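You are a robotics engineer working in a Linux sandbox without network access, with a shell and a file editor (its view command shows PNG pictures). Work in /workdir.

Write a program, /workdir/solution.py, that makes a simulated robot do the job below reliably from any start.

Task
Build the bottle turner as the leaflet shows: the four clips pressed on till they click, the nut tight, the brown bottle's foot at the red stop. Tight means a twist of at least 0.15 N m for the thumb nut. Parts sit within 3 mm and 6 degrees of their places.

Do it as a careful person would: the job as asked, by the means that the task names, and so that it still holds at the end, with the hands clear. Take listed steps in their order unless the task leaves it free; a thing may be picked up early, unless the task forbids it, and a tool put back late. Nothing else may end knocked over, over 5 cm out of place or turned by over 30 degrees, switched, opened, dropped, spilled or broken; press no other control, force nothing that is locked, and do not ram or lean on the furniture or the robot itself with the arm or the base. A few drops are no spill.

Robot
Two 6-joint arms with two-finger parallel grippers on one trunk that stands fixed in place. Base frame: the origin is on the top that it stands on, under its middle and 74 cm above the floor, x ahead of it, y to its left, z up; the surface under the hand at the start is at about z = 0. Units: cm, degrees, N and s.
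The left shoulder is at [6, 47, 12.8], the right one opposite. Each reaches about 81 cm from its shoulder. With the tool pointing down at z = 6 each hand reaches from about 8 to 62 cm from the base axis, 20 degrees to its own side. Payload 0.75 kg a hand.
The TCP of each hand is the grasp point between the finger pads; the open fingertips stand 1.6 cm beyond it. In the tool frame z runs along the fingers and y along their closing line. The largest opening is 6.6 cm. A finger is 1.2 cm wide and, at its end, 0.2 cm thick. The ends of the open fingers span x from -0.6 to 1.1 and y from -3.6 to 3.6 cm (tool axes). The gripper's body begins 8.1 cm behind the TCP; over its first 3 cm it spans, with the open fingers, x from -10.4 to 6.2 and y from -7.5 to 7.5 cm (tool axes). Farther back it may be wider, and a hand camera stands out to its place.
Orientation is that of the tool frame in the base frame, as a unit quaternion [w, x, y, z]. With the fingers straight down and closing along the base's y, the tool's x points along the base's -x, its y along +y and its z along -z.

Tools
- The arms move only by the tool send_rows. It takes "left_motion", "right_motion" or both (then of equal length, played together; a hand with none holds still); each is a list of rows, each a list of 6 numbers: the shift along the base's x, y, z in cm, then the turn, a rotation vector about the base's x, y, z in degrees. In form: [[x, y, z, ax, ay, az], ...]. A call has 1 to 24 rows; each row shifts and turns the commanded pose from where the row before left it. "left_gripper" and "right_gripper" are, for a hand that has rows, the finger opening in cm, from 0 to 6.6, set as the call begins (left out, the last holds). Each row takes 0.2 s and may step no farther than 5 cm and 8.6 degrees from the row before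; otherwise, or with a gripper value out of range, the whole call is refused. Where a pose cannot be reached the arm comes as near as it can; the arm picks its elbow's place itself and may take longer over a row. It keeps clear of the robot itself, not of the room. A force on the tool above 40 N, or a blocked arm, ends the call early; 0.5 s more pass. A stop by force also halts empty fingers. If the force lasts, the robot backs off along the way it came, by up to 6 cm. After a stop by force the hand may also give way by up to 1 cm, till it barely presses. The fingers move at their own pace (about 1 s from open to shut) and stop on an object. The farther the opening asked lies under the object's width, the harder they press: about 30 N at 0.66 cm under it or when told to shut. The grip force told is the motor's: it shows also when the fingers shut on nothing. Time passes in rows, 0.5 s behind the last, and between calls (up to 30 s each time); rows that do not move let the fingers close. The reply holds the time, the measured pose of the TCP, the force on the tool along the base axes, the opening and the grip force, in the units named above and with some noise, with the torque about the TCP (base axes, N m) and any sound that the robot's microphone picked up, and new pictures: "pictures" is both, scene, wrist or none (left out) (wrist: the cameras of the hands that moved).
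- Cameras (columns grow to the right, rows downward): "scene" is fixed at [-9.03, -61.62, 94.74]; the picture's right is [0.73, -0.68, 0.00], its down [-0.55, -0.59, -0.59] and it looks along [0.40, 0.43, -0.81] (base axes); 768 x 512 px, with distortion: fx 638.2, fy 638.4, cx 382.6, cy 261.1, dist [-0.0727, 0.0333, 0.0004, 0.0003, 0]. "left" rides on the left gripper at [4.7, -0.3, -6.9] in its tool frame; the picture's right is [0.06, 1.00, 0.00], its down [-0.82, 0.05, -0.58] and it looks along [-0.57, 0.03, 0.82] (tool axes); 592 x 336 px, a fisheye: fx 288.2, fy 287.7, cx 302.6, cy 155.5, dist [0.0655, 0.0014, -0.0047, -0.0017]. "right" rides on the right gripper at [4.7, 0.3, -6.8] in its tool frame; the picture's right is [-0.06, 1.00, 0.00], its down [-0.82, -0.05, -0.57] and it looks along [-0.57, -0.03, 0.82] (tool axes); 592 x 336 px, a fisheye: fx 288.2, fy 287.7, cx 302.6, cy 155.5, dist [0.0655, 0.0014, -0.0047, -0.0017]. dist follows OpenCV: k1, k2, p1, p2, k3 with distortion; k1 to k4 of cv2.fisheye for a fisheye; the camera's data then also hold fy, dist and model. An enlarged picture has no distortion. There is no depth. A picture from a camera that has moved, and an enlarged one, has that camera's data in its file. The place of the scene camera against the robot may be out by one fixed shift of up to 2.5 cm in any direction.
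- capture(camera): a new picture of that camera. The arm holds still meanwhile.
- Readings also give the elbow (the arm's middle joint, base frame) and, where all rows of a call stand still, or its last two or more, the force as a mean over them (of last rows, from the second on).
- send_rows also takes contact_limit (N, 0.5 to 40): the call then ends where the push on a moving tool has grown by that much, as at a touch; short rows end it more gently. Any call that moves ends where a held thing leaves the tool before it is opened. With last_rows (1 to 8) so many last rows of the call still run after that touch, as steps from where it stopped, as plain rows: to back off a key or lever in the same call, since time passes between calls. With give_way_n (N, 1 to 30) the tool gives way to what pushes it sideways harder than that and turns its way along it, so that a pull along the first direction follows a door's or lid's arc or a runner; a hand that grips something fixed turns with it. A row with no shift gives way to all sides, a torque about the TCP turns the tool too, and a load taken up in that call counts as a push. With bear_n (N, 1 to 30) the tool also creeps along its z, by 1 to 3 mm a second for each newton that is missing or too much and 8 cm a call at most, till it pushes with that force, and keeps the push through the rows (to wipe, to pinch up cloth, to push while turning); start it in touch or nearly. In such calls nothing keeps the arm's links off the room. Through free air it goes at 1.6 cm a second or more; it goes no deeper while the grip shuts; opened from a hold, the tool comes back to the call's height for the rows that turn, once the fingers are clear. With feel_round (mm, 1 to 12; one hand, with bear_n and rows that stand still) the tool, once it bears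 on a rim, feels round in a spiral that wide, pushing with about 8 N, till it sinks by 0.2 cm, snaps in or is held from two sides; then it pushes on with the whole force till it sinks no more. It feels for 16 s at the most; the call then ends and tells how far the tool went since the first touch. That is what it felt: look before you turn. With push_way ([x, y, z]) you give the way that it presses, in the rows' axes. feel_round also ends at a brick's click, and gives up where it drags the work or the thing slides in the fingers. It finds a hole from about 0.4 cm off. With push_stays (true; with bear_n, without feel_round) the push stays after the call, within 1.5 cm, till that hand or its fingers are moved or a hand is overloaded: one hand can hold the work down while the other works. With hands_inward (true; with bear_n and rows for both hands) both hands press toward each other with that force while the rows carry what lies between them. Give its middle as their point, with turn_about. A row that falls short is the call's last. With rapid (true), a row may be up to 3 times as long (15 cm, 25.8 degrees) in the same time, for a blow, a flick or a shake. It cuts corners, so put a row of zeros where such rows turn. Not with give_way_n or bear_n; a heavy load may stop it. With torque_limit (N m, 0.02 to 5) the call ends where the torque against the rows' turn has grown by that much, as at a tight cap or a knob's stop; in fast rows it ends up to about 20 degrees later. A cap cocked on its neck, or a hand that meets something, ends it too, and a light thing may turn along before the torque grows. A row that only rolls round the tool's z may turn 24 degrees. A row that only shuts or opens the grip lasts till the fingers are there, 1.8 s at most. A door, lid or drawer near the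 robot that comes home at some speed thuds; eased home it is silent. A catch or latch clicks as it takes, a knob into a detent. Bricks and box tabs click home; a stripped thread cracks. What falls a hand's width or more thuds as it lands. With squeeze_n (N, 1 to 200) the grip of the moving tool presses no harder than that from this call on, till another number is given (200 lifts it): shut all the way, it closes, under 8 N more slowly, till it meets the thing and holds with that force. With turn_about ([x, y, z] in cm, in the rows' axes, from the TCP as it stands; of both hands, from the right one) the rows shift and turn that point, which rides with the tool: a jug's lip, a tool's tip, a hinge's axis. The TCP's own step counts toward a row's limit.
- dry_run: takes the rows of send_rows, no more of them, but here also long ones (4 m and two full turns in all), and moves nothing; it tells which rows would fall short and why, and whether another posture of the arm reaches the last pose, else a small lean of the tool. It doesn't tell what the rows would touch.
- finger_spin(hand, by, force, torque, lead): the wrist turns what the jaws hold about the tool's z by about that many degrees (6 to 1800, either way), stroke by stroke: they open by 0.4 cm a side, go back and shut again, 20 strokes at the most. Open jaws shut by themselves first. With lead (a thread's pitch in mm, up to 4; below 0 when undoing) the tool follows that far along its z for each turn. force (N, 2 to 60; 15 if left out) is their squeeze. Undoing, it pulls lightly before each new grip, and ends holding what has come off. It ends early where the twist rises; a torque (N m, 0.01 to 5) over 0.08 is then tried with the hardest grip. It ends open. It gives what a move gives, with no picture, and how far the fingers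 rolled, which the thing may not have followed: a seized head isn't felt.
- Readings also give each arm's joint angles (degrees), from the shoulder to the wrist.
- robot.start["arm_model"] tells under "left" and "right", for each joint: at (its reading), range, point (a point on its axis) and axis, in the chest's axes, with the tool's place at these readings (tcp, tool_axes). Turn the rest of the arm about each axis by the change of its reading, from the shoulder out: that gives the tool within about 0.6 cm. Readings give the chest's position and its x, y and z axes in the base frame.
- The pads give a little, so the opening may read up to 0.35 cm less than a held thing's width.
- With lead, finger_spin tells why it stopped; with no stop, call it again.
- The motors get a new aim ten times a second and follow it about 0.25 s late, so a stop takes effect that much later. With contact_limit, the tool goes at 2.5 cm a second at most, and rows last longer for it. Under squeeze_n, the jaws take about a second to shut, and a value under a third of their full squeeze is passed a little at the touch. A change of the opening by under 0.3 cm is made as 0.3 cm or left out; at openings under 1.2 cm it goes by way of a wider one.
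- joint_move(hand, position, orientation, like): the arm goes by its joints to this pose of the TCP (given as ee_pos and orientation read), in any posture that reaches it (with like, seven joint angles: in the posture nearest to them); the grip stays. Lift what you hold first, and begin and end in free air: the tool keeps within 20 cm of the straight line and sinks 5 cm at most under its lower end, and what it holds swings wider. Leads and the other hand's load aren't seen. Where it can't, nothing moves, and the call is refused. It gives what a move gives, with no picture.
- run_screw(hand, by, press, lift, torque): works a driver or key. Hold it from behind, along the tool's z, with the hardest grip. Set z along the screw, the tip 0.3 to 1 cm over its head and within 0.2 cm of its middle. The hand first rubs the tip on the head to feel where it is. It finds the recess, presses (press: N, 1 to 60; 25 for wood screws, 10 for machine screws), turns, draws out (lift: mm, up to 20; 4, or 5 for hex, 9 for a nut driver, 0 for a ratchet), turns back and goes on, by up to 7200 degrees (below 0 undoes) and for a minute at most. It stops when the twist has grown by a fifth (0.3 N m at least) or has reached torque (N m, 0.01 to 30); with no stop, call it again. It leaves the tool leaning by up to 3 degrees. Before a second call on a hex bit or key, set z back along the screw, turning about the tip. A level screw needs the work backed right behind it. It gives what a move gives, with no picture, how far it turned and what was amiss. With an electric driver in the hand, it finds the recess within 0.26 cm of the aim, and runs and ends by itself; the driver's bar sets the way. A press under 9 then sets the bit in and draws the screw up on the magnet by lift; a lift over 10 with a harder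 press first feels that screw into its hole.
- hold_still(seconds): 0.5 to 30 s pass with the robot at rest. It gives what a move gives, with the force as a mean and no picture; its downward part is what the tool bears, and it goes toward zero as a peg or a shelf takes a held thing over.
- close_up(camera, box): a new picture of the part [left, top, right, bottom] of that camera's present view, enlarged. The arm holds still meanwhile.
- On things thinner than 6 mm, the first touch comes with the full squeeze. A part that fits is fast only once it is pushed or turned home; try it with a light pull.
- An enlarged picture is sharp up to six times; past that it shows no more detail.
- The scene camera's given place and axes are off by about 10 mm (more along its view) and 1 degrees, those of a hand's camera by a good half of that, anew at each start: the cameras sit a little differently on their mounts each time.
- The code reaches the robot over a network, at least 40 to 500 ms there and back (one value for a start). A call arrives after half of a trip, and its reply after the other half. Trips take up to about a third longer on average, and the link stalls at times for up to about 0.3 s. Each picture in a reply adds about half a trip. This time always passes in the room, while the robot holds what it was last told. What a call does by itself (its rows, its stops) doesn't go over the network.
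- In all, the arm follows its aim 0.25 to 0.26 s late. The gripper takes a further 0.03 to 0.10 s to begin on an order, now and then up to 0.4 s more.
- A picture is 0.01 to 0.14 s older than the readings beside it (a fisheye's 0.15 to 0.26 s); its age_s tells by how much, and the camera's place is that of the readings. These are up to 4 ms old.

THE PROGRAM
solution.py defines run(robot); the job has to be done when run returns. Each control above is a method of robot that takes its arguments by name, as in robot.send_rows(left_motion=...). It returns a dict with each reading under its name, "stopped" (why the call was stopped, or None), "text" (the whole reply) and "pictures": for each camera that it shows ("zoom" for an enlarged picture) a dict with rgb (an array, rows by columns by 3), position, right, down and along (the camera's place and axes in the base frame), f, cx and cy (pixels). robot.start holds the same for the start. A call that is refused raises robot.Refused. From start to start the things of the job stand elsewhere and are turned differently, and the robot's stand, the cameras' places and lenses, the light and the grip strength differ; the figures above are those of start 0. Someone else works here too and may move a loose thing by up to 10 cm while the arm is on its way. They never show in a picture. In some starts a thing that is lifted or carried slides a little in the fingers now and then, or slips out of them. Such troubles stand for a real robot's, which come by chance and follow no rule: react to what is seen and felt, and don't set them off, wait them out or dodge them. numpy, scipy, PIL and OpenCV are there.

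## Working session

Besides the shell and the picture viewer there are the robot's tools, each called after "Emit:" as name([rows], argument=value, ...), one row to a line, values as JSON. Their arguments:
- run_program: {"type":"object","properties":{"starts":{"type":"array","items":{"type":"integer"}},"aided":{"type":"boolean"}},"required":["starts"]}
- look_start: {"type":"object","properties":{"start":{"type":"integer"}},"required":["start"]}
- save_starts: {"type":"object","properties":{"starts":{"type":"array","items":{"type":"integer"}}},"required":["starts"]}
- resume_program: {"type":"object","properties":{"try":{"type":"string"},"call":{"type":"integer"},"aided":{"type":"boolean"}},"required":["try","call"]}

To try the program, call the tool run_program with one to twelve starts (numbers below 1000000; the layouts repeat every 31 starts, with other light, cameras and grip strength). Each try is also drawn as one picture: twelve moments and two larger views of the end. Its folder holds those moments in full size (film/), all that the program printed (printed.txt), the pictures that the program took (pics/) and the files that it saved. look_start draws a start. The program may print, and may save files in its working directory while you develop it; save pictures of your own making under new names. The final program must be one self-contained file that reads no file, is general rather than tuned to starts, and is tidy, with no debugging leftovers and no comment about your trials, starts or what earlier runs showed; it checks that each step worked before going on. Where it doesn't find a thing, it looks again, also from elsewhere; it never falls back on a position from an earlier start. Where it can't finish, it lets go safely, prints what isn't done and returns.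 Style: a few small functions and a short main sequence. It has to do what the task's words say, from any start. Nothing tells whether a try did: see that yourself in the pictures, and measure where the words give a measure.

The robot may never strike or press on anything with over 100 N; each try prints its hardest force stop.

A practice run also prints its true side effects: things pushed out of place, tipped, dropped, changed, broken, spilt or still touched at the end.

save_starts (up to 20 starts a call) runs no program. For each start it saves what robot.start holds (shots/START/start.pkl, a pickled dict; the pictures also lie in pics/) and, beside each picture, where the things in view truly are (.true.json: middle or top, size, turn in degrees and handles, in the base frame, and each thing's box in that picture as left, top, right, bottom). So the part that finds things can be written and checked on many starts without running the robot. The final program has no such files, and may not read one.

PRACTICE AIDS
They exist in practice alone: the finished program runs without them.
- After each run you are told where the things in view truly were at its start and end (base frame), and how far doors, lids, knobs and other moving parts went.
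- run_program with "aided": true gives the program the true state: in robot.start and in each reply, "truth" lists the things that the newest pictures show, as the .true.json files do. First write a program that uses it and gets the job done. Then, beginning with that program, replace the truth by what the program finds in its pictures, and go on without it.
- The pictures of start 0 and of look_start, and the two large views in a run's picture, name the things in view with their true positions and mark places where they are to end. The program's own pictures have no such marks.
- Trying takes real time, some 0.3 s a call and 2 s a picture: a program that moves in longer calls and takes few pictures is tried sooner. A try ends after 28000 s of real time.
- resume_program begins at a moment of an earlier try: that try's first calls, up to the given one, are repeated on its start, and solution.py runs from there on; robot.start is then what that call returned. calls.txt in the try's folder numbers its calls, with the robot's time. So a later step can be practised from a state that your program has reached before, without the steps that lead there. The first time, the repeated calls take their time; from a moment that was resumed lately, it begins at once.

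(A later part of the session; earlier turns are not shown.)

```bash
cd /workdir; cat src/c_parts.py src/d_arm.py src/e_find.py
```

```text
# ---------------------------------------------------------------- the hand and the parts


def fingers(width):
    pieces = []
    for way in (1, -1):
        sections = [(-8, -2.7, 2.6, 0.9, 3.0), (-5.5, -2.8, 3.0, 0.7, 2.9), (-3, -1.86, 1.69, 0.45, 2.16),
                    (1.55, -0.21, 0.78, 0, 0.165)]
        rings = [rect(x1 - x0, y1 - y0, z, (x0 + x1) / 2, way * (width + y0 + y1) / 2) for z, x0, x1, y0, y1 in sections]
        pieces += [loft("", rings[:3]), loft("black", rings[2:])]
    return pieces


class Kind:
    """A kind of thing: its shape and colour, how it lies ready, and how it is gripped.

    rest is its height when it lies ready, and tumbles are the poses that it may come to after a fall;
    symmetry is the turn about z that leaves it as it was; each grip is a point, a heading and a width,
    and spare grips only serve to move it on the table;
    depth is how far it goes down into its seat, on a slant along its x or through the entry poses,
    under at most that push, and till it is no higher than floor;
    play is its shift and turn there, and leeway how far aside, how high and how tilted it may seem;
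    anchor is the height at which it bears the next part;
    support is what it lies ready on.
    """

    def __init__(self, name, *pieces, step=0.15, colour="", rest=0, tumbles=(), symmetry=180, grips=(), spare_grips=(),
                 depth=1.2, slant=0, entry=(), push=16, floor=-0.5, play=(0.04, 1), leeway=(0.3, 0.3, 5), anchor=0, support=()):
        self.name, self.shape, self.colour, self.rests = name, Shape(step, *pieces), colour, [at(rest), *tumbles]
        self.symmetry, self.grips, self.spare_grips = symmetry, list(grips), list(spare_grips)
        self.depth, self.slant, self.entry, self.push, self.floor = depth, slant, entry, push, floor
        self.play, self.leeway, self.anchor = play, leeway, anchor
        self.turns = [about_z(turn) for turn in range(0, 360, symmetry)]
        self.support = support and Kind("support", *support, step=2)


def at(z, turn=(0, 0, 0)):
    return frame((0, 0, z), turn)


BLOCK_HOLES = [(3.4, 0.6), (3.4, -4.6), (-13.4, 0.6), (-13.4, -4.6)]
STAND = [turned("", [(7, -0.5), (7, 2)])]
BASE = Kind("base",
            loft("", [rect(32, 16, z, radius=0.8) for z in (0, 2.4)]),
            loft("", [rect(4.2, 3.8, z, 7.8, 5.5, 0.3) for z in (2.4, 4.6)]),
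            rim("lit wood", rect(32, 16, 2.4, radius=0.8), hole=False),
            rim("lit wood", rect(4.2, 3.8, 4.6, 7.8, 5.5, 0.3), hole=False),
            *(rim("lit wood", ring) for ring in [rect(1.46, 2.26, 2.4, x, y) for x, y in BLOCK_HOLES] + [
                circle(1.48, 2.4, -11, -2), rect(9.12, 5.72, 2.4, 10, -2), rect(2.26, 1.86, 4.6, 7.8, 5.5)]),
            step=0.25, colour="wood", symmetry=360)
PEG = Kind("stop peg", turned("any", [(1.4, 0), (1.4, 5.8)]), turned("red", [(1.8, 5.8), (1.8, 8.25), (1.5, 8.4)]),
           colour="red", rest=0.5, tumbles=[at(0.7, (0, 88, 0))], symmetry=20, grips=[((0, 0, 6.7), 0, 1.8)], support=STAND)
BLOCK = Kind("bearing block", loft("green", [rect(1.3, 2.1, 0), rect(1.4, 2.2, 0.05), rect(1.4, 2.2, 3.8)]),
             *(loft("green", [rect(1.4, 0.665, z, 0, way * 0.7675) for z in (3.8, 4.79)] + [rect(1.4, 0.41, 5, 0, way * 0.8)])
               for way in (1, -1)),
             colour="green", tumbles=[at(0.7, (0, 90, 0)), at(1.1, (90, 0, 0))],
             grips=[((0, 0, 3), 0, 2.2), ((0, 0, 3), 90, 1.4)], anchor=4.2)
ROLLER = Kind("roller", turned("black", [(2.65, -7.6), (2.8, -7.52), (2.8, 7.52), (2.65, 7.6)], ALONG_X),
              turned("any", [(0.8, -9.1), (0.8, 9.1)], ALONG_X),
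              step=0.3, colour="black", rest=2.3, tumbles=[at(1.4)], grips=[((0, 0, -0.45), 0, 2.8)], depth=2.2,
              support=[box("", (-10.5, -5, -2.3), (10.5, 5, -1.6)), box("", (7.8, -5, -1.6), (9.1, 5, 0.5)),
                       box("", (-9.1, -5, -1.6), (-7.8, 5, 0.5))])
CLIP = Kind("clip", loft("orange", [rect(1.4, 2.9, 1.1), rect(1.4, 2.9, 1.35), rect(1.3, 2.8, 1.4)]),
            box("orange", (-0.7, 1.12, 0), (0.7, 1.45, 1.1)), box("orange", (-0.7, -1.45, 0), (0.7, -1.12, 1.1)),
            colour="orange", tumbles=[at(0.7, (0, 90, 0)), at(1.4, (0, 180, 0)), at(1.45, (90, 0, 0))],
            grips=[((0, 0, 0.88), 0, 2.9)], depth=1.1, push=4, floor=0.15,
            play=((0.25, 0.08, 0.1), 2), leeway=(0.24, 0.3, 5), anchor=1.4,
            spare_grips=[((0, y, 0.85), 90 + skew, 1.4) for y in (-0.75, 0.75) for skew in (0, 18, -18, 34, -34)]
            + [((0, 0, 0.85), skew, 2.9) for skew in (12, -12)])
POST = Kind("hopper post", box("lit brown", (-1.1, -0.9, 0), (1.1, 0.9, 11.6)),
            loft("any", [rect(1.2, 1.2, 11.6), rect(1.2, 1.2, 12.55), rect(0.9, 0.9, 12.7)]),
            turned("any", [(0.6, 12.7), (0.6, 13.28), (0.48, 13.4)]),
            colour="brown", rest=0.5, tumbles=[at(1.1, (0, 90, 0)), at(0.9, (90, 0, 0))],
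            grips=[((0, 0, 8.5), 0, 1.8), ((0, 0, 8.5), 90, 2.2)], depth=3.4,
            anchor=12.2, support=STAND)
PAN = Kind("catch pan", loft("", [rect(9, 5.6, z, radius=0.43) for z in (0, 3)]),
           rim("white", rect(9, 5.6, 3, radius=0.43), hole=False), rim("white", rect(8.44, 5.04, 3, radius=0.2)),
           colour="white", grips=[((0, 0, 2.1), 0, 5.6)],
           entry=[frame((-0.3, -0.25, 2.1), (-4, 5, 0)), frame((-0.3, -0.25, 1.42), (-4, 5, 0)),
                  frame((-0.3, 0.22, 1.35), (-4, 5, 0)), frame((-0.3, 0.15, 1), (0, 5, 0)),
                  frame((0.25, 0.1, 1), (0, 5, 0)), frame((0.2, 0.05, 0.6))])
BOTTLE = Kind("bottle",
              turned("glass", [(4.6, -10), (5.06, -9.95), (5.45, -9.82), (5.71, -9.63), (5.8, -9.4), (5.8, 0.57),
                               (5.47, 1.32), (2.91, 3.5), (2.5, 8.6), (2.6, 10)], ALONG_X),
              band("blue", 5.59, 1.13, -1), band("blue", 4.13, 2.49, 1),
              step=0.3, colour="glass", rest=3.7, tumbles=[at(2.9)], symmetry=360,
              grips=[((-2, 0, -0.5), turn, 5.8) for turn in (0, 180)], depth=3.85, slant=0.2, push=4, floor=0.7,
              leeway=(0.5, 0.9, 5), support=[box("", (-11.5, -4, -3.7), (1, 4, -2.8))])
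ARM = Kind("hopper arm", loft("blue", [rect(3, 10.7, z, 0, -3.85, 0.6) for z in (-0.6, 0.6)]),
           rim("lit blue", rect(1.3, 1.3, 0.6)), rim("lit blue", circle(1.95, 0.6, 0, -7.5)),
           colour="blue", rest=0.6, symmetry=360, grips=[((0, -0.5, 0.15), turn, 3) for turn in (90, 270)],
           spare_grips=[((0, y, 0.15), turn, 3) for y in (-4, -7) for turn in (90, 270)], depth=2,
           play=(0.15, (5, 1, 3)), leeway=(0.3, 0.3, 11))
NUT = Kind("thumb nut", turned("lit yellow", [(2.58, 0), (2.53, 1.33)]),
           turned("lit yellow", [(1.06, 1.53), (1.32, 1.68), (0.96, 1.82), (0.4, 1.9)]),
           colour="yellow", tumbles=[at(1.28, (0, 90, 0))], symmetry=20,
           grips=[((0, 0, 0.95), 0, 2.5)], depth=0.2, push=4, leeway=(0.24, 0.5, 5))
HOPPER = Kind("hopper", turned("yellow", [(0.9, 0), (0.9, 1)]), turned("yellow", [(1.8, 1), (1.8, 2.6)]),
              turned("yellow", [(2.8, 2.6), (5, 4.8), (5, 6.4)]),
              colour="yellow", rest=0.5, tumbles=[at(0.4, (0, 66, 0))], symmetry=20,
              grips=[((0, 0, 5.3), 0, 5)], depth=2, push=4, floor=0.1, leeway=(0.45, 0.5, 5), support=STAND)
LEAFLET = Kind("leaflet", loft("paper", [rect(0.2, 42.2, z) for z in (0, 30.3)], about_y(30)), step=0.5)
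EASEL = Kind("easel", loft("", [rect(20, 45, 0, 8.8), rect(3, 45, 27.5, 16)]), step=3)
PEDESTAL = Kind("pedestal", turned("", [(20.8, 0), (23, 3), (23, 6), (21.4, 10), (15, 12), (12, 18)]), step=5)
POLE = Kind("pole", turned("", [(10, 0), (10, 60)]), step=20)


# ---------------------------------------------------------------- the arms


GIVE = np.array([0.8, 0.24, 0.23, 1.4, 1.5, 3])  # how many degrees each joint gives under 1 N m
PAD = np.array([0.28, 0, 1.1])  # the point near the fingertips that grips


class Setback(Exception):
    """Something went wrong that a new look and a new try may mend."""


def pointing(place, heading=0, lean=0):
    """A tool pose that points down, then leans its wrist back from the heading, toward its camera."""
    return frame(place) @ about_z(heading) @ about_y(180 - lean)


def drag(joints):
    """By how many degrees each joint sags under its command, and by how many friction holds it back."""
    _, upper, elbow, twist, bend, _ = np.radians(joints)
    fore = upper + elbow
    weight = 0.92 * np.sin(upper) + 0.6 * np.sin(fore)
    sag = [0, 1.3 * weight, 0.37 * np.sin(fore), -0.5 * np.sin(twist) * np.sin(bend) * np.sin(fore),
           0.6 * (np.cos(twist) * np.cos(bend) * np.sin(fore) + np.sin(bend) * np.cos(fore)), 0]
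    return np.array(sag), np.array([0.18, 0.5 + 0.55 * abs(weight), 0.45, 0.2, 0.2, 0.2])


class Arm:
    """One arm's kinematics, and moves that allow for the friction and sag of its joints."""

    def __init__(self, robot, side):
        self.robot, self.side = robot, side
        model = robot.start["arm_model"][side]
        chain = np.array([model["point"][k] for k in (1, 3, 5)] + [model["tcp"]])
        self.shoulder = chain[0] + robot.start["chest position"]
        self.links = np.linalg.norm(np.diff(chain, axis=0), axis=1)
        self.heard = ""
        self.note(robot.start)
        self.limits = np.delete(model["range"], 2, 0).T
        self.limits[:, 1:3] += self.joints[1:3] - np.array(model["at"])[[1, 3]]
        self.command, self.command_known = moved(self.reading, (0, 0, 1)), False
        self.lag = np.zeros((6, 2))  # what drag() misses: a part that is steady and one that goes with the direction
        self.doubt = np.tile(np.diag([0.15, 0.1]) ** 2, (6, 1, 1))

    def forward(self, joints):
        """The poses of the elbow, the wrist and the tool."""
        waist, shoulder, elbow, twist, bend, roll = joints
        upper, fore, hand = (frame((0, 0, length)) for length in self.links)
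        at_elbow = frame(self.shoulder) @ about_z(waist) @ about_y(shoulder) @ upper @ about_y(elbow)
        return at_elbow, at_elbow @ fore, at_elbow @ fore @ about_z(twist) @ about_y(bend) @ about_z(roll) @ hand

    def inverse(self, pose, straightest=0):
        """Joint angles for a tool pose; beyond its reach the elbow is left at its straightest."""
        upper, fore, hand = self.links
        wrist = pose[:3, 3] - hand * pose[:3, 2] - self.shoulder
        elbow = np.arccos(np.clip((wrist @ wrist - upper ** 2 - fore ** 2) / (2 * upper * fore),
                                  -1, np.cos(np.radians(straightest))))
        shoulder = (np.arctan2(np.hypot(*wrist[:2]), wrist[2])
                    - np.arctan2(fore * np.sin(elbow), upper + fore * np.cos(elbow)))
        waist, shoulder, elbow = np.degrees([np.arctan2(wrist[1], wrist[0]), shoulder, elbow])
        rest = (about_z(waist) @ about_y(shoulder + elbow)).T @ pose
        return np.r_[waist, shoulder, elbow, np.degrees([np.arctan2(rest[1, 2], rest[0, 2]),
                                                         np.arccos(np.clip(rest[2, 2], -1, 1)),
                                                         np.arctan2(rest[2, 1], -rest[2, 0])])]

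    def note(self, reply):
        self.reply = reply
        self.reading = frame(reply[self.side + "_ee_pos"])
        self.reading[:3, :3] = Rotation.from_quat(np.roll(reply[self.side + "_orientation"], -1)).as_matrix()
        self.joints = self.inverse(self.reading)
        self.width = reply[self.side + "_gripper_width"]
        self.listen(reply)

    def listen(self, reply):
        self.heard += " ".join(line for line in reply["text"].splitlines() if "heard" in line)

    def slack(self):
        """The command that holds the arm where it is."""
        return self.forward(self.joints - drag(self.joints)[0])[2]

    def yielding(self, joints, push):
        """How far the joints give when the fingertips bear down with this force."""
        heights = [apply(self.forward(joints + step)[2], PAD)[2] for step in np.eye(7, 6) * 0.01]
        return GIVE * push * np.degrees(heights[6] - np.array(heights[:6]))

    def send(self, rows, width=None, **options):
        if width is not None:
            options[self.side + "_gripper"] = float(width)
        for first in range(0, len(rows), 24):
            motion = np.round(rows[first:first + 24], 3).tolist()
            self.note(self.robot.send_rows(**{self.side + "_motion": motion}, **options))
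            for row in motion:
                self.command = moved(self.command, row[:3], row[3:])
            if self.reply["stopped"]:
                self.command, self.command_known = self.slack(), False
                return

    def pin_command(self):
        """In free air, make the commanded pose a known one again."""
        pose = self.slack()
        orientation = np.roll(Rotation.from_matrix(pose[:3, :3]).as_quat(), 1)
        with suppress(self.robot.Refused):
            self.note(self.robot.joint_move(hand=self.side, position=pose[:3, 3].tolist(), orientation=orientation.tolist(),
                                            like=self.reply[self.side + "_joint angles"]))
            self.command, self.command_known = pose, True

    def follow(self, path, free=True, push=0, **options):
        """Go through joint angles, each commanded ahead by the lag expected for its direction; end with a short push down."""
        aims, rows, command, last, way = [], [], self.command, self.joints, np.zeros(6)
        travel = abs(path[-1] - self.joints).max()
        self.lag[:, 0] *= 0.6 if travel > 20 else 1
        for joints in path:
            way, last = np.where(abs(joints - last) > 0.04, np.sign(joints - last), way), joints
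            sag, friction = drag(joints)
            aims.append(joints - sag + self.lag[:, 0] + way * (friction + self.lag[:, 1]))
        if push:
            aims[-1:] = aims[-1] + np.outer([1, 1, 1, 1, 0.5], self.yielding(last, push))
        for aim in aims:
            step = gap(command, self.forward(aim)[2])
            count = int(max(np.linalg.norm(step[:3]) / 4.9, np.linalg.norm(step[3:]) / 8.5)) + 1
            rows += [step / count] * count
            command = moved(command, step[:3], step[3:])
        self.send(rows, **options)
        self.doubt += np.diag([0.08 + 0.003 * min(travel, 30), 0.01]) ** 2
        if free and self.command_known and not self.reply["stopped"]:
            self.learn(way, (last - self.joints).clip(-1, 1))

    def learn(self, way, short):
        for k in np.flatnonzero(way):
            mix = np.array([1, way[k]])
            gain = self.doubt[k] @ mix / (mix @ self.doubt[k] @ mix + 0.1 ** 2)
            self.lag[k] = (self.lag[k] + gain * short[k]).clip(-0.8, 0.8)
            self.doubt[k] -= np.outer(gain, mix @ self.doubt[k])


# ---------------------------------------------------------------- finding things


def colour_cast(data):
    """The camera's tint on the grey table: the commonest tint that is near grey."""
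    red, green, blue = cv2.split(np.log(cv2.GaussianBlur(np.asarray(data["rgb"], np.float32), (0, 0), 2) + 6))
    tints = np.dstack([red - green, blue - green])[:len(green) // 2][green[:len(green) // 2] > 4.3]
    cast = np.median(tints[tints[:, 0] - tints[:, 1] < np.percentile(tints[:, 0] - tints[:, 1], 60)], 0)
    for _ in range(3):
        cast = np.median(tints[np.linalg.norm(tints - cast, axis=1) < 0.08], 0)
    return cast


def candidates(picture, kind, covers, blur, count, riders=(), fallen=False):
    """Fits of the kind at the likely places of a picture; blur is the doubt in the camera's pose, riders sit on the thing."""
    for rest in kind.rests[:None if fallen else 1]:
        points = apply(rest, kind.shape.points[np.isin(kind.shape.colour, [kind.colour, "lit " + kind.colour])])
        low, high = np.percentile(points, [1, 99], axis=0)
        size, middle = high - low, (high + low) / 2
        heights = middle[2] + (np.linspace(-0.25, 0.4, 4) * size[2] if size[2] > 2 * max(size[:2]) else np.zeros(1))
        for x, y, heading in places(picture, kind.colour, size[:2], heights, covers, count):
            step, doubt = (180, 4) if max(size[:2]) > 4 else (45, 14)
            guesses = [frame((x, y, 0)) @ about_z(heading + turn) @ frame(-middle * [1, 1, 0]) @ rest
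                       for turn in range(0, kind.symmetry if is_upright(rest) else 360, step)]
            fits = []
            for guess in guesses:
                cov = spread(guess, frame(guess[:3, 3]), (0.5, 0.5, 0.1), (0.1, 0.1, doubt))
                own = [(kind.support.shape, guess)] if kind.support and rest is kind.rests[0] else []
                own += [(rider.kind.shape, guess @ rider.seat) for rider in riders]
                fits.append(fit(picture, kind.shape, guess, cov + spread(guess, picture.pose, 0.2 * blur, blur), covers + own))
            yield max(fits, key=lambda found: found.score)
```

```bash
cd /workdir; cat src/f_hand.py src/g_bench.py
```

```text
# ---------------------------------------------------------------- the hands and their cameras


WIDE, NEAR = [60, 0, 540, 336], [110, 0, 490, 336]  # parts of a hand camera's view
OPEN = 6.6
BODY = np.concatenate([np.stack(np.meshgrid(*(np.linspace(a, b, int((b - a) / 2.2) + 2) for a, b in spans)), -1).reshape(-1, 3)
                       for spans in [((-3.2, 3.2), (-8, 8), (-11.5, -7.6)), ((2.5, 6.7), (-1.7, 1.7), (-10.5, -7.4)),
                                     ((-13.5, -4), (-3.1, 3.1), (-15, -7.6)), ((-4.5, 4.5), (-3.5, 3.5), (-22, -13))]])
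ELBOW = circle(14, 0)[::4]


@lru_cache(None)
def finger_shape(width, step=0.1):
    return Shape(step, *fingers(width))


def camera_pose(data):
    return from_axes([data["right"], data["down"], data["along"]], data["position"])


class Hand(Arm):
    """An arm with its gripper and camera; its poses are corrected by the joints' offsets."""

    def __init__(self, robot, side):
        super().__init__(robot, side)
        self.sign = 1 if side == "left" else -1
        self.offsets = np.zeros(6)
        self.told_mount = self.mount = inv(self.reading) @ camera_pose(robot.start["pictures"][side])
        self.cast = self.load = self.hold = self.held_width = None

    @property
    def pose(self):
        return self.forward(self.joints + self.offsets)[2]

    def solve(self, pose):
        return self.inverse(pose, 13) - self.offsets

    def send(self, rows, **options):
        super().send(rows, **options)
        if self.load and self.width < self.held_width - 1:
            thing, self.load = self.load, None
            print("LOST", thing.kind.name, (self.pose @ self.hold)[:3, 3], self.reply["stopped"], self.heard)
            thing.pose = self.pose @ self.hold
            thing.lose()
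            raise Setback(f"the {thing.kind.name} slipped out of the fingers")

    def strain(self, joints):
        """A cost that grows near the joints' limits and the arm's singular postures."""
        low, high = np.maximum(self.limits[0], [-175, -175, 14, -175, 8, -175]), self.limits[1]
        room = np.minimum(joints - low, high - joints)
        if room.min() < 2:
            return np.inf
        nearness = np.clip(1 - room / [25, 15, 30, 25, 25, 25], 0, 1)
        return np.sum(nearness ** 2) + (max(27 - joints[2], 0) / 6) ** 2 + (joints[5] / 400) ** 2

    def points(self, joints, width):
        """Points on the hand, under the forearm and round the elbow."""
        elbow, wrist, tool = self.forward(joints + self.offsets)
        forearm = np.linspace(elbow[:3, 3], wrist[:3, 3], 12) - [0, 0, 4]
        return np.r_[apply(tool, np.r_[finger_shape(round(width, 1), 0.7).points, BODY]), forearm, elbow[:3, 3] + ELBOW]

    def look(self, pose=None):
        """A wide picture, or a narrower one if this pose lies well within it and no big load fills it."""
        near = (pose is not None and unit((inv(self.pose @ self.mount) @ pose)[:3, 3])[2] > 0.88
                and not (self.load and self.width > 4))
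        reply = self.robot.close_up(camera=self.side, box=NEAR if near else WIDE)
        self.listen(reply)
        data = reply["pictures"]["zoom"]
        self.joints = self.inverse(camera_pose(data) @ inv(self.told_mount))
        if self.cast is None:
            self.cast = colour_cast(data)
            self.find_mount(Picture(data, self.mount, self.cast))
        picture = Picture(data, self.pose @ self.mount, self.cast)
        picture.fingers = [(finger_shape(round(self.width, 1)), self.pose)]
        if self.load:
            picture.fingers.append((self.load.kind.shape, self.sight_load(picture)))
        return picture

    def find_mount(self, picture):
        """Measure where the camera sits against the open fingers."""
        cov = spread(np.eye(4), self.mount, (0.35, 0.35, 0.5), 0.6)
        found = max((fit(picture, finger_shape(OPEN), frame(self.mount[:3, 2] * depth), cov)
                     for depth in (-1.8, -0.9, 0, 0.9, 1.8)), key=lambda each: each.score)
        found = fit(picture, finger_shape(OPEN), found.pose, cov)
        if found.share > 0.7:
            self.mount = inv(found.pose) @ self.mount

    def sight_load(self, picture):
        """Measure how the load sits in the fingers; it may have slid down or turned."""
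        def attempt(drop, shift, turn):
            guess = moved(self.pose @ self.hold, (0, 0, -drop))
            cov = spread(guess, self.pose @ frame(PAD), (shift, 0.08, shift), (1, turn, 1.5))
            return fit(picture, self.load.kind.shape, guess, cov, picture.fingers)

        found = attempt(0, 0.15, 2)
        drops = (0.3, 1.1, 1.9, 2.7) if self.load.kind.shape.high[2] > 4 else (0.3,)
        slid = max((attempt(drop, 0.4, 8) for drop in drops), key=lambda each: each.score)
        print("held %.2f %.2f %d" % (found.score, slid.score, found.seen), gap(self.hold, inv(self.pose) @ found.pose), gap(found.pose, slid.pose) if slid.score > found.score + 0.03 else "")
        self.load.pose = (slid if slid.score > found.score + 0.07 else found).pose
        self.hold = inv(self.pose) @ self.load.pose
        return self.load.pose

    def grip(self, width):
        self.send(np.zeros((2, 6)), squeeze_n=200, width=width)

    def grab(self, width, within):
        """Shut the fingers; gives whether they now squeeze something of this width."""
        self.grip(0)
        return abs(self.width + 0.1 - width) < within and self.reply[self.side + "_finger_force"] > 10

    def glide(self, pose, step=1.0, **options):
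        """Go to a pose in a straight line."""
        start, way = self.pose, gap(self.pose, pose)
        count = int(max(np.linalg.norm(way[:3]) / step, np.linalg.norm(way[3:]) / 4)) + 1
        parts = np.minimum(np.arange(1, count + 2) / count, 1)
        self.follow([self.solve(moved(start, part * way[:3], part * way[3:])) for part in parts], **options)

    def settle(self, pose, within, point=PAD, upright=0.6):
        """Go to a pose, and correct it till this point of the tool stands at its place; upright weighs the height."""
        for k in range(4):
            miss = apply(pose, point) - apply(self.pose, point)
            if np.linalg.norm(miss * [1, 1, upright]) < within and abs(gap(self.pose, pose)[3:]).max() < 1:
                break
            self.glide(pose)
            if self.reply["stopped"] or k > 0 and np.linalg.norm(gap(self.pose, pose)[:3]) > 0.8:
                raise Setback("the hand was held up on its way")
        print("  settle", k, apply(pose, point) - apply(self.pose, point))


# ---------------------------------------------------------------- the bench: what is where, and ways round it


BACK_WALL = 68
BACK = 6  # how far behind a grip the hand pauses to look
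LEANS = range(-54, 61, 6)
STROKE = 60  # the hand turns the nut from this many degrees before its goal to as many after it
DETOURS = [np.array([0, -rise, rise * pull, 0, 0, 0]) for rise in (0, 5, 10, 16, 24, 34) for pull in (0, 0.8)[:1 + (rise > 0)]]
STOCK = {BOTTLE: 1, HOPPER: 1, PEG: 1, POST: 1, ARM: 1, NUT: 1, PAN: 1, ROLLER: 2, BLOCK: 4, CLIP: 4}


class Thing:
    """pose is None while it isn't found; home is where its support stands.

    Once it is fitted, seat is its place on the base, and stance is how it was last seen to stand there.
    """

    def __init__(self, kind, pose=None):
        self.kind, self.pose, self.home, self.seat, self.score = kind, pose, None, None, 0
        self.stance, self.play, self.last_place, self.failed_grasps = np.eye(4), kind.play, None, []
        self.handled = self.fallen = self.snapped = False

    def lose(self):
        """Forget where it is; if it was in the hand, or went missing before, it may also have fallen over."""
        self.fallen = self.handled or self.last_place is not None
        self.last_place, self.pose, self.seat, self.score = self.pose[:3, 3], None, None, 0
        self.failed_grasps = []


# One way to take a thing: the hand, how the thing is turned for it, the tool's pose on the thing so turned,
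# and the width between the fingers once they grip and before.
Plan = namedtuple("Plan", "cost hand thing turn grasp width opening", defaults=[None] * 6)


def is_ready(thing):
    """Whether the thing lies as it was laid out, and not as after a fall."""
    return np.allclose(thing.pose[2], thing.kind.rests[0][2], atol=0.3)


def opening(width, play):
    return min(width + play, OPEN)


class Bench:
    def __init__(self, robot):
        self.robot, self.hands = robot, [Hand(robot, side) for side in ("left", "right")]
        self.things = [Thing(PEDESTAL, frame(hand.shoulder * [1, 1, 0])) for hand in self.hands] + [Thing(POLE, frame())]
        self.base, self.easel = Thing(BASE), Thing(EASEL)
        self.left_wall = self.hands[0].shoulder[1] + 9  # taken to be close by till the table is seen to go farther
        self.blanks = []  # places where a close look showed nothing
        self.things += [self.base, self.easel] + [Thing(kind) for kind in STOCK for _ in range(STOCK[kind])]

    def loose(self, *kinds):
        return [thing for thing in self.things if thing.kind in kinds and thing.seat is None]

    def one(self, kind):
        return next(thing for thing in self.things if thing.kind is kind)

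    def fitted(self):
        return [thing for thing in self.things if thing.seat is not None]

    def shapes(self, *skip):
        return ([(thing.kind.shape, thing.pose) for thing in self.things if thing.pose is not None and thing not in skip]
                + [(thing.kind.support.shape, thing.home) for thing in self.things if thing.home is not None])

    def shift_base(self, pose):
        self.base.pose = pose
        for thing in self.fitted():
            thing.pose = pose @ thing.seat

    def covers(self, picture, *skip):
        return picture.fingers + self.shapes(*skip)

    def clearances(self, points, skip):
        """How near the points come to the table, the walls and each thing."""
        gaps = [points[:, 2].min(), BACK_WALL - points[:, 0].max(), self.left_wall - points[:, 1].max()]
        for shape, pose in self.shapes(skip):
            local = apply(inv(pose), points)
            near = local[((local > shape.low - 4) & (local < shape.high + 4)).all(1)]
            if len(near):
                gaps.append(shape.distance(near).min())
        return np.array(gaps)

    def effort(self, hand, pose, width, rise, skip):
        """The cost of working at a tool pose: the arm's strain and the hand's nearness to things."""
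        if pose[2, 2] > -0.3:
            return np.inf
        postures = [hand.solve(each) for each in (pose, pose @ at(-BACK), moved(pose, (0, 0, rise)))]
        cost = sum(hand.strain(joints) for joints in postures)
        for joints in postures:
            if cost < np.inf:
                gaps = self.clearances(hand.points(joints, width), skip)
                cost += np.sum(np.clip(1 - gaps / 1.2, 0, 1) ** 2) if gaps.min() > 0.05 else np.inf
        return cost

    def put_efforts(self, hand, thing, goal, grasp, width):
        """The effort at the goal for each turn that leaves the thing as it is; the nut's is that of a whole stroke."""
        kind = thing.kind
        efforts = [self.effort(hand, goal @ turn @ grasp, opening(width, 0.8), kind.depth + 2, thing) for turn in kind.turns]
        steps = STROKE // kind.symmetry if kind is NUT else 0
        return np.mean([np.roll(efforts, step) for step in range(-steps, steps + 1)], 0)

    def plan(self, thing, start, goal, grips, bound=np.inf):
        """The easiest way, if any costs less than the bound, to take the thing from the start to the goal."""
        kind, best = thing.kind, Plan(bound)
        pad, sides = PAD + [0, 0, 0 if is_upright(start) else 0.3], (0,) if is_upright(goal) else (90, -90)
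        for lean, side, hand, (point, heading, width) in product(sorted(LEANS, key=abs), sides, self.hands, grips):
            skew = (heading + 45) % 90 - 45  # the pads square up a thing that they meet askew
            grasp, wide = pointing(point, heading - skew, lean + side) @ frame(-pad), opening(width, 1.6 + abs(skew) / 20)
            cost = ((lean - 3) / 30) ** 2 + max(abs(lean) - 36, 0) / 6 + (skew / 30) ** 2
            cost += sum(np.exp(-20 * abs(grasp - failed)[:3, :3].max() ** 2) for failed in thing.failed_grasps)
            if cost >= best.cost:
                continue
            turns = [turn @ frame(point) @ about_z(skew) @ inv(frame(point)) for turn in kind.turns]
            takes = [self.effort(hand, start @ turn @ grasp, wide, 1, thing) for turn in turns]
            cost += 0.7 * min(takes)
            if cost < best.cost:
                cost += min(self.put_efforts(hand, thing, goal, grasp, width))
            if cost < best.cost:
                best = Plan(cost, hand, thing, turns[np.argmin(takes)], grasp, width, wide)
        return best

    def free_spots(self, thing, rest):
        """Poses on the table, with room round them, in which the thing rests like that."""
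        points = thing.kind.shape.points[::9]
        headings = range(0, thing.kind.symmetry if is_upright(rest) else 360, 90)
        for x, y, heading in product((16, 24, 32, 40), range(-36, 37, 9), headings):
            pose = frame((x, y, 0), (0, 0, heading)) @ rest
            if self.clearances(apply(pose, points), thing)[1:].min() > 3.9:
                yield pose

    def risk(self, hand, joints):
        """A cost that is over 20 where the hand or its load would hit something, or the arm can't go."""
        points = hand.points(joints, hand.width)
        if hand.load:
            points = np.r_[points, apply(hand.forward(joints + hand.offsets)[2] @ hand.hold, hand.load.kind.shape.points[::9])]
        gaps = self.clearances(points, hand.load)
        return np.sum(np.clip(1 - gaps / 4, 0, 2) ** 2 + 20 * (gaps < 0.3)) + min(hand.strain(joints) / 4, 20)

    def swing(self, hand, pose, **options):
        """Go to a pose by the joints, in an arch that clears what is known."""
        hand.pin_command()
        start, end = hand.joints, hand.solve(pose)

        def path(detour, count):
            phase = np.linspace(0, np.pi, count + 1)[1:, None]
            return start + (1 - np.cos(phase)) / 2 * (end - start) + np.sin(phase) * detour

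        def cost(detour):
            return 0.01 * abs(detour).sum() + sum(self.risk(hand, joints) for joints in path(detour, 16)[:-1])

        detour = min(DETOURS, key=cost)
        count = int(np.max((abs(end - start) / 2 + abs(detour)) * np.pi / [4, 4, 5, 7, 7, 7])) + 3
        hand.follow([*path(detour, count), end], **options)
        if hand.reply["stopped"]:
            raise Setback("the hand was held up on its way")
```

```bash
cd /workdir; cat src/h_survey.py src/j_main.py; cat dev/drive.py; cat dev/c20.py; cat dev/ed.py
```

```text
# ---------------------------------------------------------------- the survey


FAINT, CLEAR = 0.42, 0.58  # scores of a fit that may be, and of one that surely is, the thing looked for
# x, y, z, heading and lean of the left hand where it looks for things; the right hand's are their mirror image
OUTLOOKS = [(24, 28, 28, -20, -20), (37, 33, 26, 0, 15), (28, 22, 26, 25, -15), (30, 44, 26, -50, -10), (24, 10, 26, -30, -15),
            (40, 20, 24, 10, 10), (38, 50, 24, 0, 10)]
BASE_OUTLOOKS = [(26, 8, 26, -10, 5), (22, 2, 22, 20, 20), (33, 14, 22, -65, 15), (24, 0, 30, 0, 0), (28, -8, 28, -20, 15),
                 (26, 18, 30, -40, 0)]


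def levelled(pose, kind):
    """The pose that a thing of this kind has when it rests there."""
    def upright(rest):
        link = pose @ inv(rest)
        return frame((*link[:2, 3], 0), (0, 0, heading_of(link))) @ rest
    return min(map(upright, kind.rests), key=lambda each: np.linalg.norm(gap(each, pose) * [1, 1, 1, 0.05, 0.05, 0.05]))


def sight(picture, thing, covers, shift, turn, blur=0.4):
    """Fit a thing near where it is thought to be; blur is the doubt in the camera's pose."""
    cov = (spread(thing.pose, frame(thing.pose[:3, 3]), (shift, shift, 0.05), (0.2, 0.2, turn))
           + spread(thing.pose, picture.pose, 0.4 * blur, blur))
    return fit(picture, thing.kind.shape, thing.pose, cov, covers)


def outlook(hand, x, y, z, heading, lean):
    return pointing((x, hand.sign * y, z), hand.sign * heading, lean)


def calibrate(bench, views):
    """Fit the offsets of all joints, and the base's place, to views of the base."""
    def misses(x):
        base, found = frame((x[0], x[1], 0), (0, 0, x[2])), [x[3:] / np.tile([1, 0.6, 0.5, 2.5, 1, 1.7], 2)]
        for hand, joints, tool in views:
            offsets = x[3:9] if hand.sign > 0 else x[9:]
            found.append(gap(hand.forward(joints + offsets)[2], base @ tool) / np.repeat([0.12, 0.25], 3))
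        return np.concatenate(found)

    start = np.r_[gap(np.eye(4), bench.base.pose)[[0, 1, 5]], np.zeros(12)]
    x = least_squares(misses, start, loss="soft_l1", f_scale=2).x
    print("calib", x.round(2), np.abs(misses(x)[12:]).reshape(-1, 6).max(1).round(1))
    bench.base.pose = frame((x[0], x[1], 0), (0, 0, x[2]))
    bench.hands[0].offsets, bench.hands[1].offsets = x[3:9], x[9:]


def park(bench, hand):
    bench.swing(hand, outlook(hand, 32, 39, 25, -15, 0))


def make_way(bench, hand):
    """Park the other hand, unless it already stands high on its own side."""
    for other in bench.hands:
        if other is not hand and (other.sign * other.pose[1, 3] < 27 or other.pose[2, 3] < 22):
            park(bench, other)


def base_sightings(bench, hand, blur):
    """Look for the base from one outlook after another; gives each picture that shows it, and its pose there."""
    for view in BASE_OUTLOOKS:
        shift = (0, 0, 0) if bench.base.pose is None else bench.base.pose[:3, 3] - [33, 0, 0]
        bench.swing(hand, moved(outlook(hand, *view), shift))
        picture = hand.look()
        found = max(candidates(picture, BASE, picture.fingers, blur, 3, bench.fitted()),
                    key=lambda each: each.share * (each.seen > 300), default=None)
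        print("base?", hand.side, found and (round(found.share, 2), round(found.seen), gap(np.eye(4), found.pose)))
        if found and found.share > 0.7 and found.seen > 300:
            yield picture, found.pose


def survey_base(bench):
    """Find the base and the leaflet behind it, and calibrate both arms on the base."""
    views, leaflets = [], []
    for hand in bench.hands:
        bench.swing(hand, outlook(hand, *OUTLOOKS[0]))
    for hand in bench.hands:
        hand.look()
        for picture, base in islice(base_sightings(bench, hand, 2.5), 3):
            views.append((hand, hand.joints, inv(base) @ hand.pose))
            guess = frame((51.5, base[1, 3], 0))
            leaflet = fit(picture, LEAFLET.shape, guess, spread(guess, guess, (2.5, 4, 0.5), (1, 2, 5)), picture.fingers)
            leaflets.append((leaflet.score * leaflet.whole, inv(base) @ leaflet.pose))
            if bench.base.pose is None:
                bench.base.pose, bench.easel.pose = levelled(base, BASE), guess
        park(bench, hand)
    if len({view[0] for view in views}) < 2:
        raise Setback("the base isn't found")
    calibrate(bench, views)
    bench.easel.pose = levelled(bench.base.pose @ max(leaflets, key=lambda each: each[0])[1], EASEL)
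    print("leaflet", [round(each[0], 2) for each in leaflets], gap(np.eye(4), bench.easel.pose))


def scan(bench, picture, kind):
    """Enter the loose things of this kind that the picture shows; only one that fell may lie another way up."""
    things = bench.loose(kind)
    covers = picture.fingers + [each for each in bench.shapes(*things) if not kind.support or each[0] is not kind.support.shape]
    for found in candidates(picture, kind, covers, 0.5, len(things) + 2, fallen=any(thing.fallen for thing in things)):
        seen, points = Thing(kind, levelled(found.pose, kind)), apply(found.pose, kind.shape.points[::7])
        score = found.score * min(1, 0.35 + found.whole) - 0.03 * (not is_upright(found.pose))
        score -= 0.12 * any(np.linalg.norm(seen.pose[:3, 3] - blank) < 2.5 for blank in bench.blanks)
        twins = [thing for thing in things
                 if thing.pose is not None and kind.shape.distance(apply(inv(thing.pose), points)).min() < 0]
        thing = min((thing for thing in twins or things if thing.fallen or is_ready(seen)),
                    key=lambda each: each.score, default=None)
        if thing and score > max(thing.score, FAINT):
            thing.pose, thing.score = seen.pose, score
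    for thing in things:
        if kind.support and thing.pose is not None and is_ready(thing):
            thing.home = thing.pose


def table_edge(picture, start):
    """How far to the left of this y the picture shows the grey table top, and so no wall."""
    for y in np.arange(start, 80, 0.5):
        line = np.linspace([20, y, 0], [60, y, 0], 40)
        line = line[picture.shows(line, picture.fingers)]
        if len(line) < 6 or np.median(sample(picture.likeness("grey"), picture.project(line))) < 0.5:
            return y
    return 80


def overlook(hand, point, distance):
    """A tool pose from which the hand's camera sees the table round this point."""
    heading = np.degrees(np.arctan2(*(point - hand.shoulder)[1::-1]))
    poses = {lean: pointing((*point[:2], 0), heading, lean) @ at(-distance) for lean in range(-20, 61, 10)}
    return poses[min(poses, key=lambda lean: hand.strain(hand.solve(poses[lean])) + ((lean + 10) / 40) ** 2)]


def search(bench, kinds):
    """Look where lost things last were, then from one outlook after another, till all are clearly seen."""
    views = []
    for thing in bench.loose(*kinds):
        if thing.pose is None and thing.last_place is not None:
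            hand = min(bench.hands, key=lambda each: np.linalg.norm(each.shoulder - thing.last_place))
            views += [(hand, overlook(hand, thing.last_place, distance)) for distance in (20, 28)]
    views += [(hand, outlook(hand, *view)) for view in OUTLOOKS for hand in bench.hands]
    for hand, pose in views:
        if bench.risk(hand, hand.solve(pose)) >= 20:
            continue
        make_way(bench, hand)
        bench.swing(hand, pose, width=OPEN)
        picture = hand.look()
        if hand.side == "left":
            bench.left_wall = max(bench.left_wall, table_edge(picture, bench.left_wall - 2) - 1.5)
        for kind in kinds:
            if any(thing.score < 0.75 for thing in bench.loose(kind)):
                scan(bench, picture, kind)
        print("scan", hand.side, bench.left_wall, [round(thing.score * 100) for thing in bench.loose(*kinds)])
        if all(thing.score > CLEAR for thing in bench.loose(*kinds)):
            return


def find_base(bench):
    """Look for the base anew, with a hand that is free, and note if it has moved."""
    hand = min(bench.hands, key=lambda each: 100 * bool(each.load) + abs(each.pose[1, 3]))
    make_way(bench, hand)
    for _, base in islice(base_sightings(bench, hand, 0.5), 1):
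        if np.linalg.norm(gap(bench.base.pose, base) * [1, 1, 0, 0, 0, 0.25]) > 0.6:
            bench.shift_base(levelled(base, BASE))
    park(bench, hand)


# ---------------------------------------------------------------- the job


class GiveUp(Exception):
    """A step failed time after time."""


def persist(bench, step, *arguments):
    """Do a step; after a setback lift the hands clear and try again."""
    for attempt in range(10):
        try:
            for hand in bench.hands:
                if attempt and hand.pose[2, 3] < 20:
                    hand.glide(moved(hand.pose, (0, 0, 5)), free=False)
            return step(bench, *arguments)
        except (Setback, bench.robot.Refused) as setback:
            print(f"Setback: {setback}.")
            reason = str(setback)
    raise GiveUp(reason)


def build(bench):
    base = bench.base
    blocks = [persist(bench, mount, BLOCK, base, frame((x, y, 1.2))) for x, y in BLOCK_HOLES]
    persist(bench, mount, PEG, base, frame((-11, -2, 1.2)))
    for y in (0.6, -4.6):
        persist(bench, mount, ROLLER, base, frame((-5, y, 5.4)))
    for block in reversed(blocks):
        persist(bench, fit_clip, block)
    persist(bench, mount, PAN, base, frame((10, -2, 1.2)))
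    post = persist(bench, mount, POST, base, frame((7.8, 5.5, 1.2)))
    persist(bench, lay_bottle)
    arm = persist(bench, mount, ARM, post, at(12.2))
    persist(bench, tighten, arm)
    persist(bench, straighten, arm)
    persist(bench, mount, HOPPER, arm, frame((0, -7.5, -2)), square_up)


def withdraw(bench):
    """Put down what is held, and park both hands."""
    for hand in bench.hands:
        try:
            if hand.load:
                put_aside(bench, hand)
            park(bench, hand)
        except (Setback, bench.robot.Refused) as setback:
            print(f"While withdrawing, {setback}.")


def run(robot):
    bench = Bench(robot)
    try:
        persist(bench, survey_base)
        persist(bench, search, list(STOCK))
        build(bench)
    except GiveUp as reason:
        print(f"Not done: {reason}. Still to fit:", ", ".join(thing.kind.name for thing in bench.loose(*STOCK)))
    withdraw(bench)
from aid import *
import traceback,time
NOM={'stop peg':[(-11,-2,5.4)],'bearing block':[(x,y,3.7) for x,y in BLOCK_HOLES],'roller':[(-5,.6,5.4),(-5,-4.6,5.4)],'bearing clip':[(x,y,6.05) for x,y in BLOCK_HOLES],
 'hopper post':[(7.8,5.5,7.9)],'catch pan':[(10,-2,2.7)],'small brown bottle':[(-.05,-2,8.65)],'hopper arm':[(7.8,1.65,13.4)],'sand hopper':[(7.8,-2,14.6)]}
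def judge(T):
    b=[t for t in T if t['name']=='turner base'][0]; B=frame([*b['centre'][:2],0],[0,0,b['yaw']]); out=[]
    for t in T:
        if t['name'] in NOM:
            c=apply(inv(B),t['centre']); d=min((c-n for n in NOM[t['name']]),key=np.linalg.norm); yaw=(t['yaw']-b['yaw']+45)%90-45
            out.append('%s %s%s t%s%s'%(t['name'].split()[-1][:4],','.join('%.0f'%(x*10) for x in d),'' if t['name'] in('stop peg','sand hopper') else ' y%.0f'%yaw,t.get('tilt'),' !!' if np.linalg.norm(d)>.3 else ''))
    print('JUDGE(mm)',len(out),'; '.join(out))
def drop(robot,bench,plan,mode,rng):
    h=plan.hand; th=h.load
    if mode=='lie':
        spots=sorted(bench.free_spots(th,at(th.kind.rests[0][2,3])),key=lambda s:30*(s[0,3]<20)+np.linalg.norm(s[:2,3]-th.pose[:2,3])+rng.uniform(0,12))
        for k in range(400):
            a=rng.uniform(0,2*np.pi); s=spots[min(k//12,len(spots)-1)]
            P=moved(frame(s[:3,3])@about_z(rng.uniform(-180,180))@at(0),(0,0,0),rng.uniform(35,60)*np.array([np.cos(a),np.sin(a),0])*(.3 if th.kind in(PAN,ARM,BOTTLE,ROLLER) else 1))
            P[2,3]+=2.5-apply(P,th.kind.shape.points)[:,2].min()
            if bench.effort(h,P@inv(h.hold),6.6,1,th)<2.5: break
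        bench.swing(h,moved(P,(0,0,3))@inv(h.hold)); h.glide(P@inv(h.hold))
    print('== DROP',mode,th.kind.name,tw(h.pose@h.hold),robot.n)
    robot.send_rows(**{h.side+'_motion':[[0]*6]*3,h.side+'_gripper':6.6}); robot.send_rows(**{h.side+'_motion':[[0,0,2,0,0,0]]*5}); h.command=moved(h.command,(0,0,10))
    T=robot.capture(camera='scene').get('truth') or []; p=(h.pose@h.hold)[:2,3]
    for t in sorted([t for t in T if KINDS.get(t['name']) is th.kind],key=lambda t:np.linalg.norm(t['centre'][:2]-p))[:1]: print('== FELL',t['name'],t['centre'],t['yaw'],t['tilt'])
    h.grip(0)
def go(robot,state=None,stop=99,drops={},off=0,watch=0,clipoff={}):
    start=int(os.getcwd().split('start')[-1]); todo=dict(drops.get(start,{})); take0=core.take; rng=np.random.default_rng(start)
    if isinstance(state,dict): state=state[start]
    def peek(hand):
        T={t['name']:t for t in hand.robot.capture(camera=hand.side)['truth']+hand.robot.capture(camera='scene')['truth']}
        if all(k in T for k in('turner base','hopper arm','hopper post')):
            b,a,p=(T[k] for k in('turner base','hopper arm','hopper post')); B=frame([*b['centre'][:2],0],[0,0,b['yaw']])
            return 'arm %+d post %+d t%d'%((a['yaw']-b['yaw']+45)%90-45,(p['yaw']-b['yaw']+45)%90-45,a['tilt'])
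    stroke0=core.stroke; nst=[0]
    def stroke(hand,axis,hold,end,**o):
        nst[0]+=1
        if watch and nst[0]>watch:
            out=[peek(hand)]; h0=heading_of(inv(axis)@hand.pose@hold)
            for e in np.linspace(h0,end,5)[1:]:
                stroke0(hand,axis,hold,e,**o); tips=apply(inv(axis)@hand.pose,finger_shape(round(hand.width,1)).points)
                out.append('%s z%.2f'%(peek(hand),tips[:,2].min()))
                if hand.reply['stopped']: break
            print('## to',end,' | '.join(map(str,out)))
        else: stroke0(hand,axis,hold,end,**o)
    core.stroke=stroke
    line0=core.line_up; offs=[off]
    def line_up(hand,goal,base): line0(hand,goal@frame((offs.pop() if offs else 0,0,0)),base)
    core.line_up=line_up
    def take(bench,plan,*a):
        take0(bench,plan,*a)
        if count[0]-1 in todo: drop(robot,bench,plan,todo.pop(count[0]-1),rng)
    core.take=take
    low0=core.lower; seat0=core.seated; coff=list(clipoff.get(start,[])); blind=[0]
    def lower(bench,hand,host,seat,goal,shift):
        if hand.load.kind is CLIP and coff:
            x,blind[0]=coff.pop(0); print('== DROP shift',x,blind); shift=shift+goal[:3,0]*x
        else: x=0
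        sink0=core.sink; core.sink=lambda h,g,*a: sink0(h,moved(goal,shift) if x else g,*a)
        try: return low0(bench,hand,host,seat,goal,shift)
        finally: core.sink=sink0
    def seated(*a):
        if blind[0]: blind[0]-=1; return True
        return seat0(*a)
    core.lower=lower; core.seated=seated
    robot=setup(robot); done=[]; count=[0]; orig=core.persist; t0=time.time()
    if state:
        bench,done=restore(robot,'/workdir/runs/'+state); robot.n=int(state.split('_')[-1][:-4])
        for h in bench.hands: h.note(robot.start if 'right_ee_pos' in robot.start else robot.hold_still(seconds=.5))
        core.Bench=lambda robot: bench
    def persist(bench,step,*args):
        k=count[0]; count[0]+=1
        if k<len(done): return None if done[k] is None else bench.things[done[k]]
        if k>=stop: raise core.GiveUp('dev stop')
        save(bench,robot,'%d %s'%(k,step.__name__),list(done))
        r=orig(bench,step,*args); done.append(bench.things.index(r) if isinstance(r,Thing) else None); return r
    core.persist=persist; fits=open('fits.pkl','wb'); fit0=core.fit; names={id(k.shape):n for n,k in ALL.items()}
    def fit(picture,shape,*a):
        r=fit0(picture,shape,*a)
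        if id(shape) in names: pickle.dump((robot.n,names[id(shape)],picture.pose,r.pose,r.score,picture.cast),fits); fits.flush()
        return r
    core.fit=fit
    try: core.run(robot)
    except Exception: traceback.print_exc(file=sys.stdout)
    T=robot.capture(camera='scene').get('truth')
    if T: judge(T)
    print('real %.0f s'%(time.time()-t0))
from aid import *
from rec import load
run='../runs/066_start336'; log={e[0]:e for e in load(run)}
def fits():
    f=open(run+'/fits.pkl','rb')
    while True:
        try: yield pickle.load(f)
        except EOFError: return
F=[r for r in fits() if r[1]=='roller']
bench,_=restore(None,run+'/state_237.pkl'); h=bench.hands[0]
ims=[]
for n in sorted({r[0] for r in F if r[0]<258 or 292<r[0]<308}):
    r=[x for x in F if x[0]==n]; r=max(r,key=lambda x:x[4]) if n<237 else r[0]
    if r[4]<.45: continue
    data=log[n][3]['pictures']['zoom']; pic=Picture(data,r[2],r[5]); w=[e[3]['left_gripper_width'] for k,e in log.items() if k<n and 'left_gripper_width' in e[3]][-1]
    cov=[(finger_shape(round(w,1)),r[2]@inv(h.mount))]; out=[]
    for s in (-2.4,-1.6,-.8,0,.8,1.6,2.4):
        P=r[3]@frame((s,0,0)); g=sight(pic,Thing(ROLLER,P),cov+([(ROLLER.support.shape,P)] if n<237 else []),.35,5); out.append('%.2f@%+.1f'%(g.score,(inv(r[3])@g.pose)[0,3]))
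    print(n,tw(r[3])[[0,1,5]],'%.2f'%r[4],' '.join(out))
    if n<237: ims.append(data['rgb'][...,::-1].copy())
from montage import montage
montage(ims[:3],'/workdir/tmp/m.png',3,.9)
def _p(f): return '/workdir/src/'+f+('' if f.endswith('.py') else '.py')
def rd(f): return open(_p(f)).read()
def wr(f,s): open(_p(f),'w').write(s)
def sub(f,a,b):
    s=rd(f); assert s.count(a)==1,(f,a[:60],s.count(a)); wr(f,s.replace(a,b))
def fn(f,name,new):
    """replace a top-level function or a method by new text"""
    import re
    s=rd(f); m=re.search(r'^( *)(def|class) %s\b'%name,s,re.M); assert m,name; ind=m.group(1)
    e=re.search(r'\n+(?=^ {0,%d}\S)'%len(ind),s[m.end():],re.M); end=m.end()+e.start() if e else len(s.rstrip('\n'))
    wr(f,s[:m.start()]+new.strip('\n')+s[end:] if new else s[:m.start()]+s[end:].lstrip('\n'))
```

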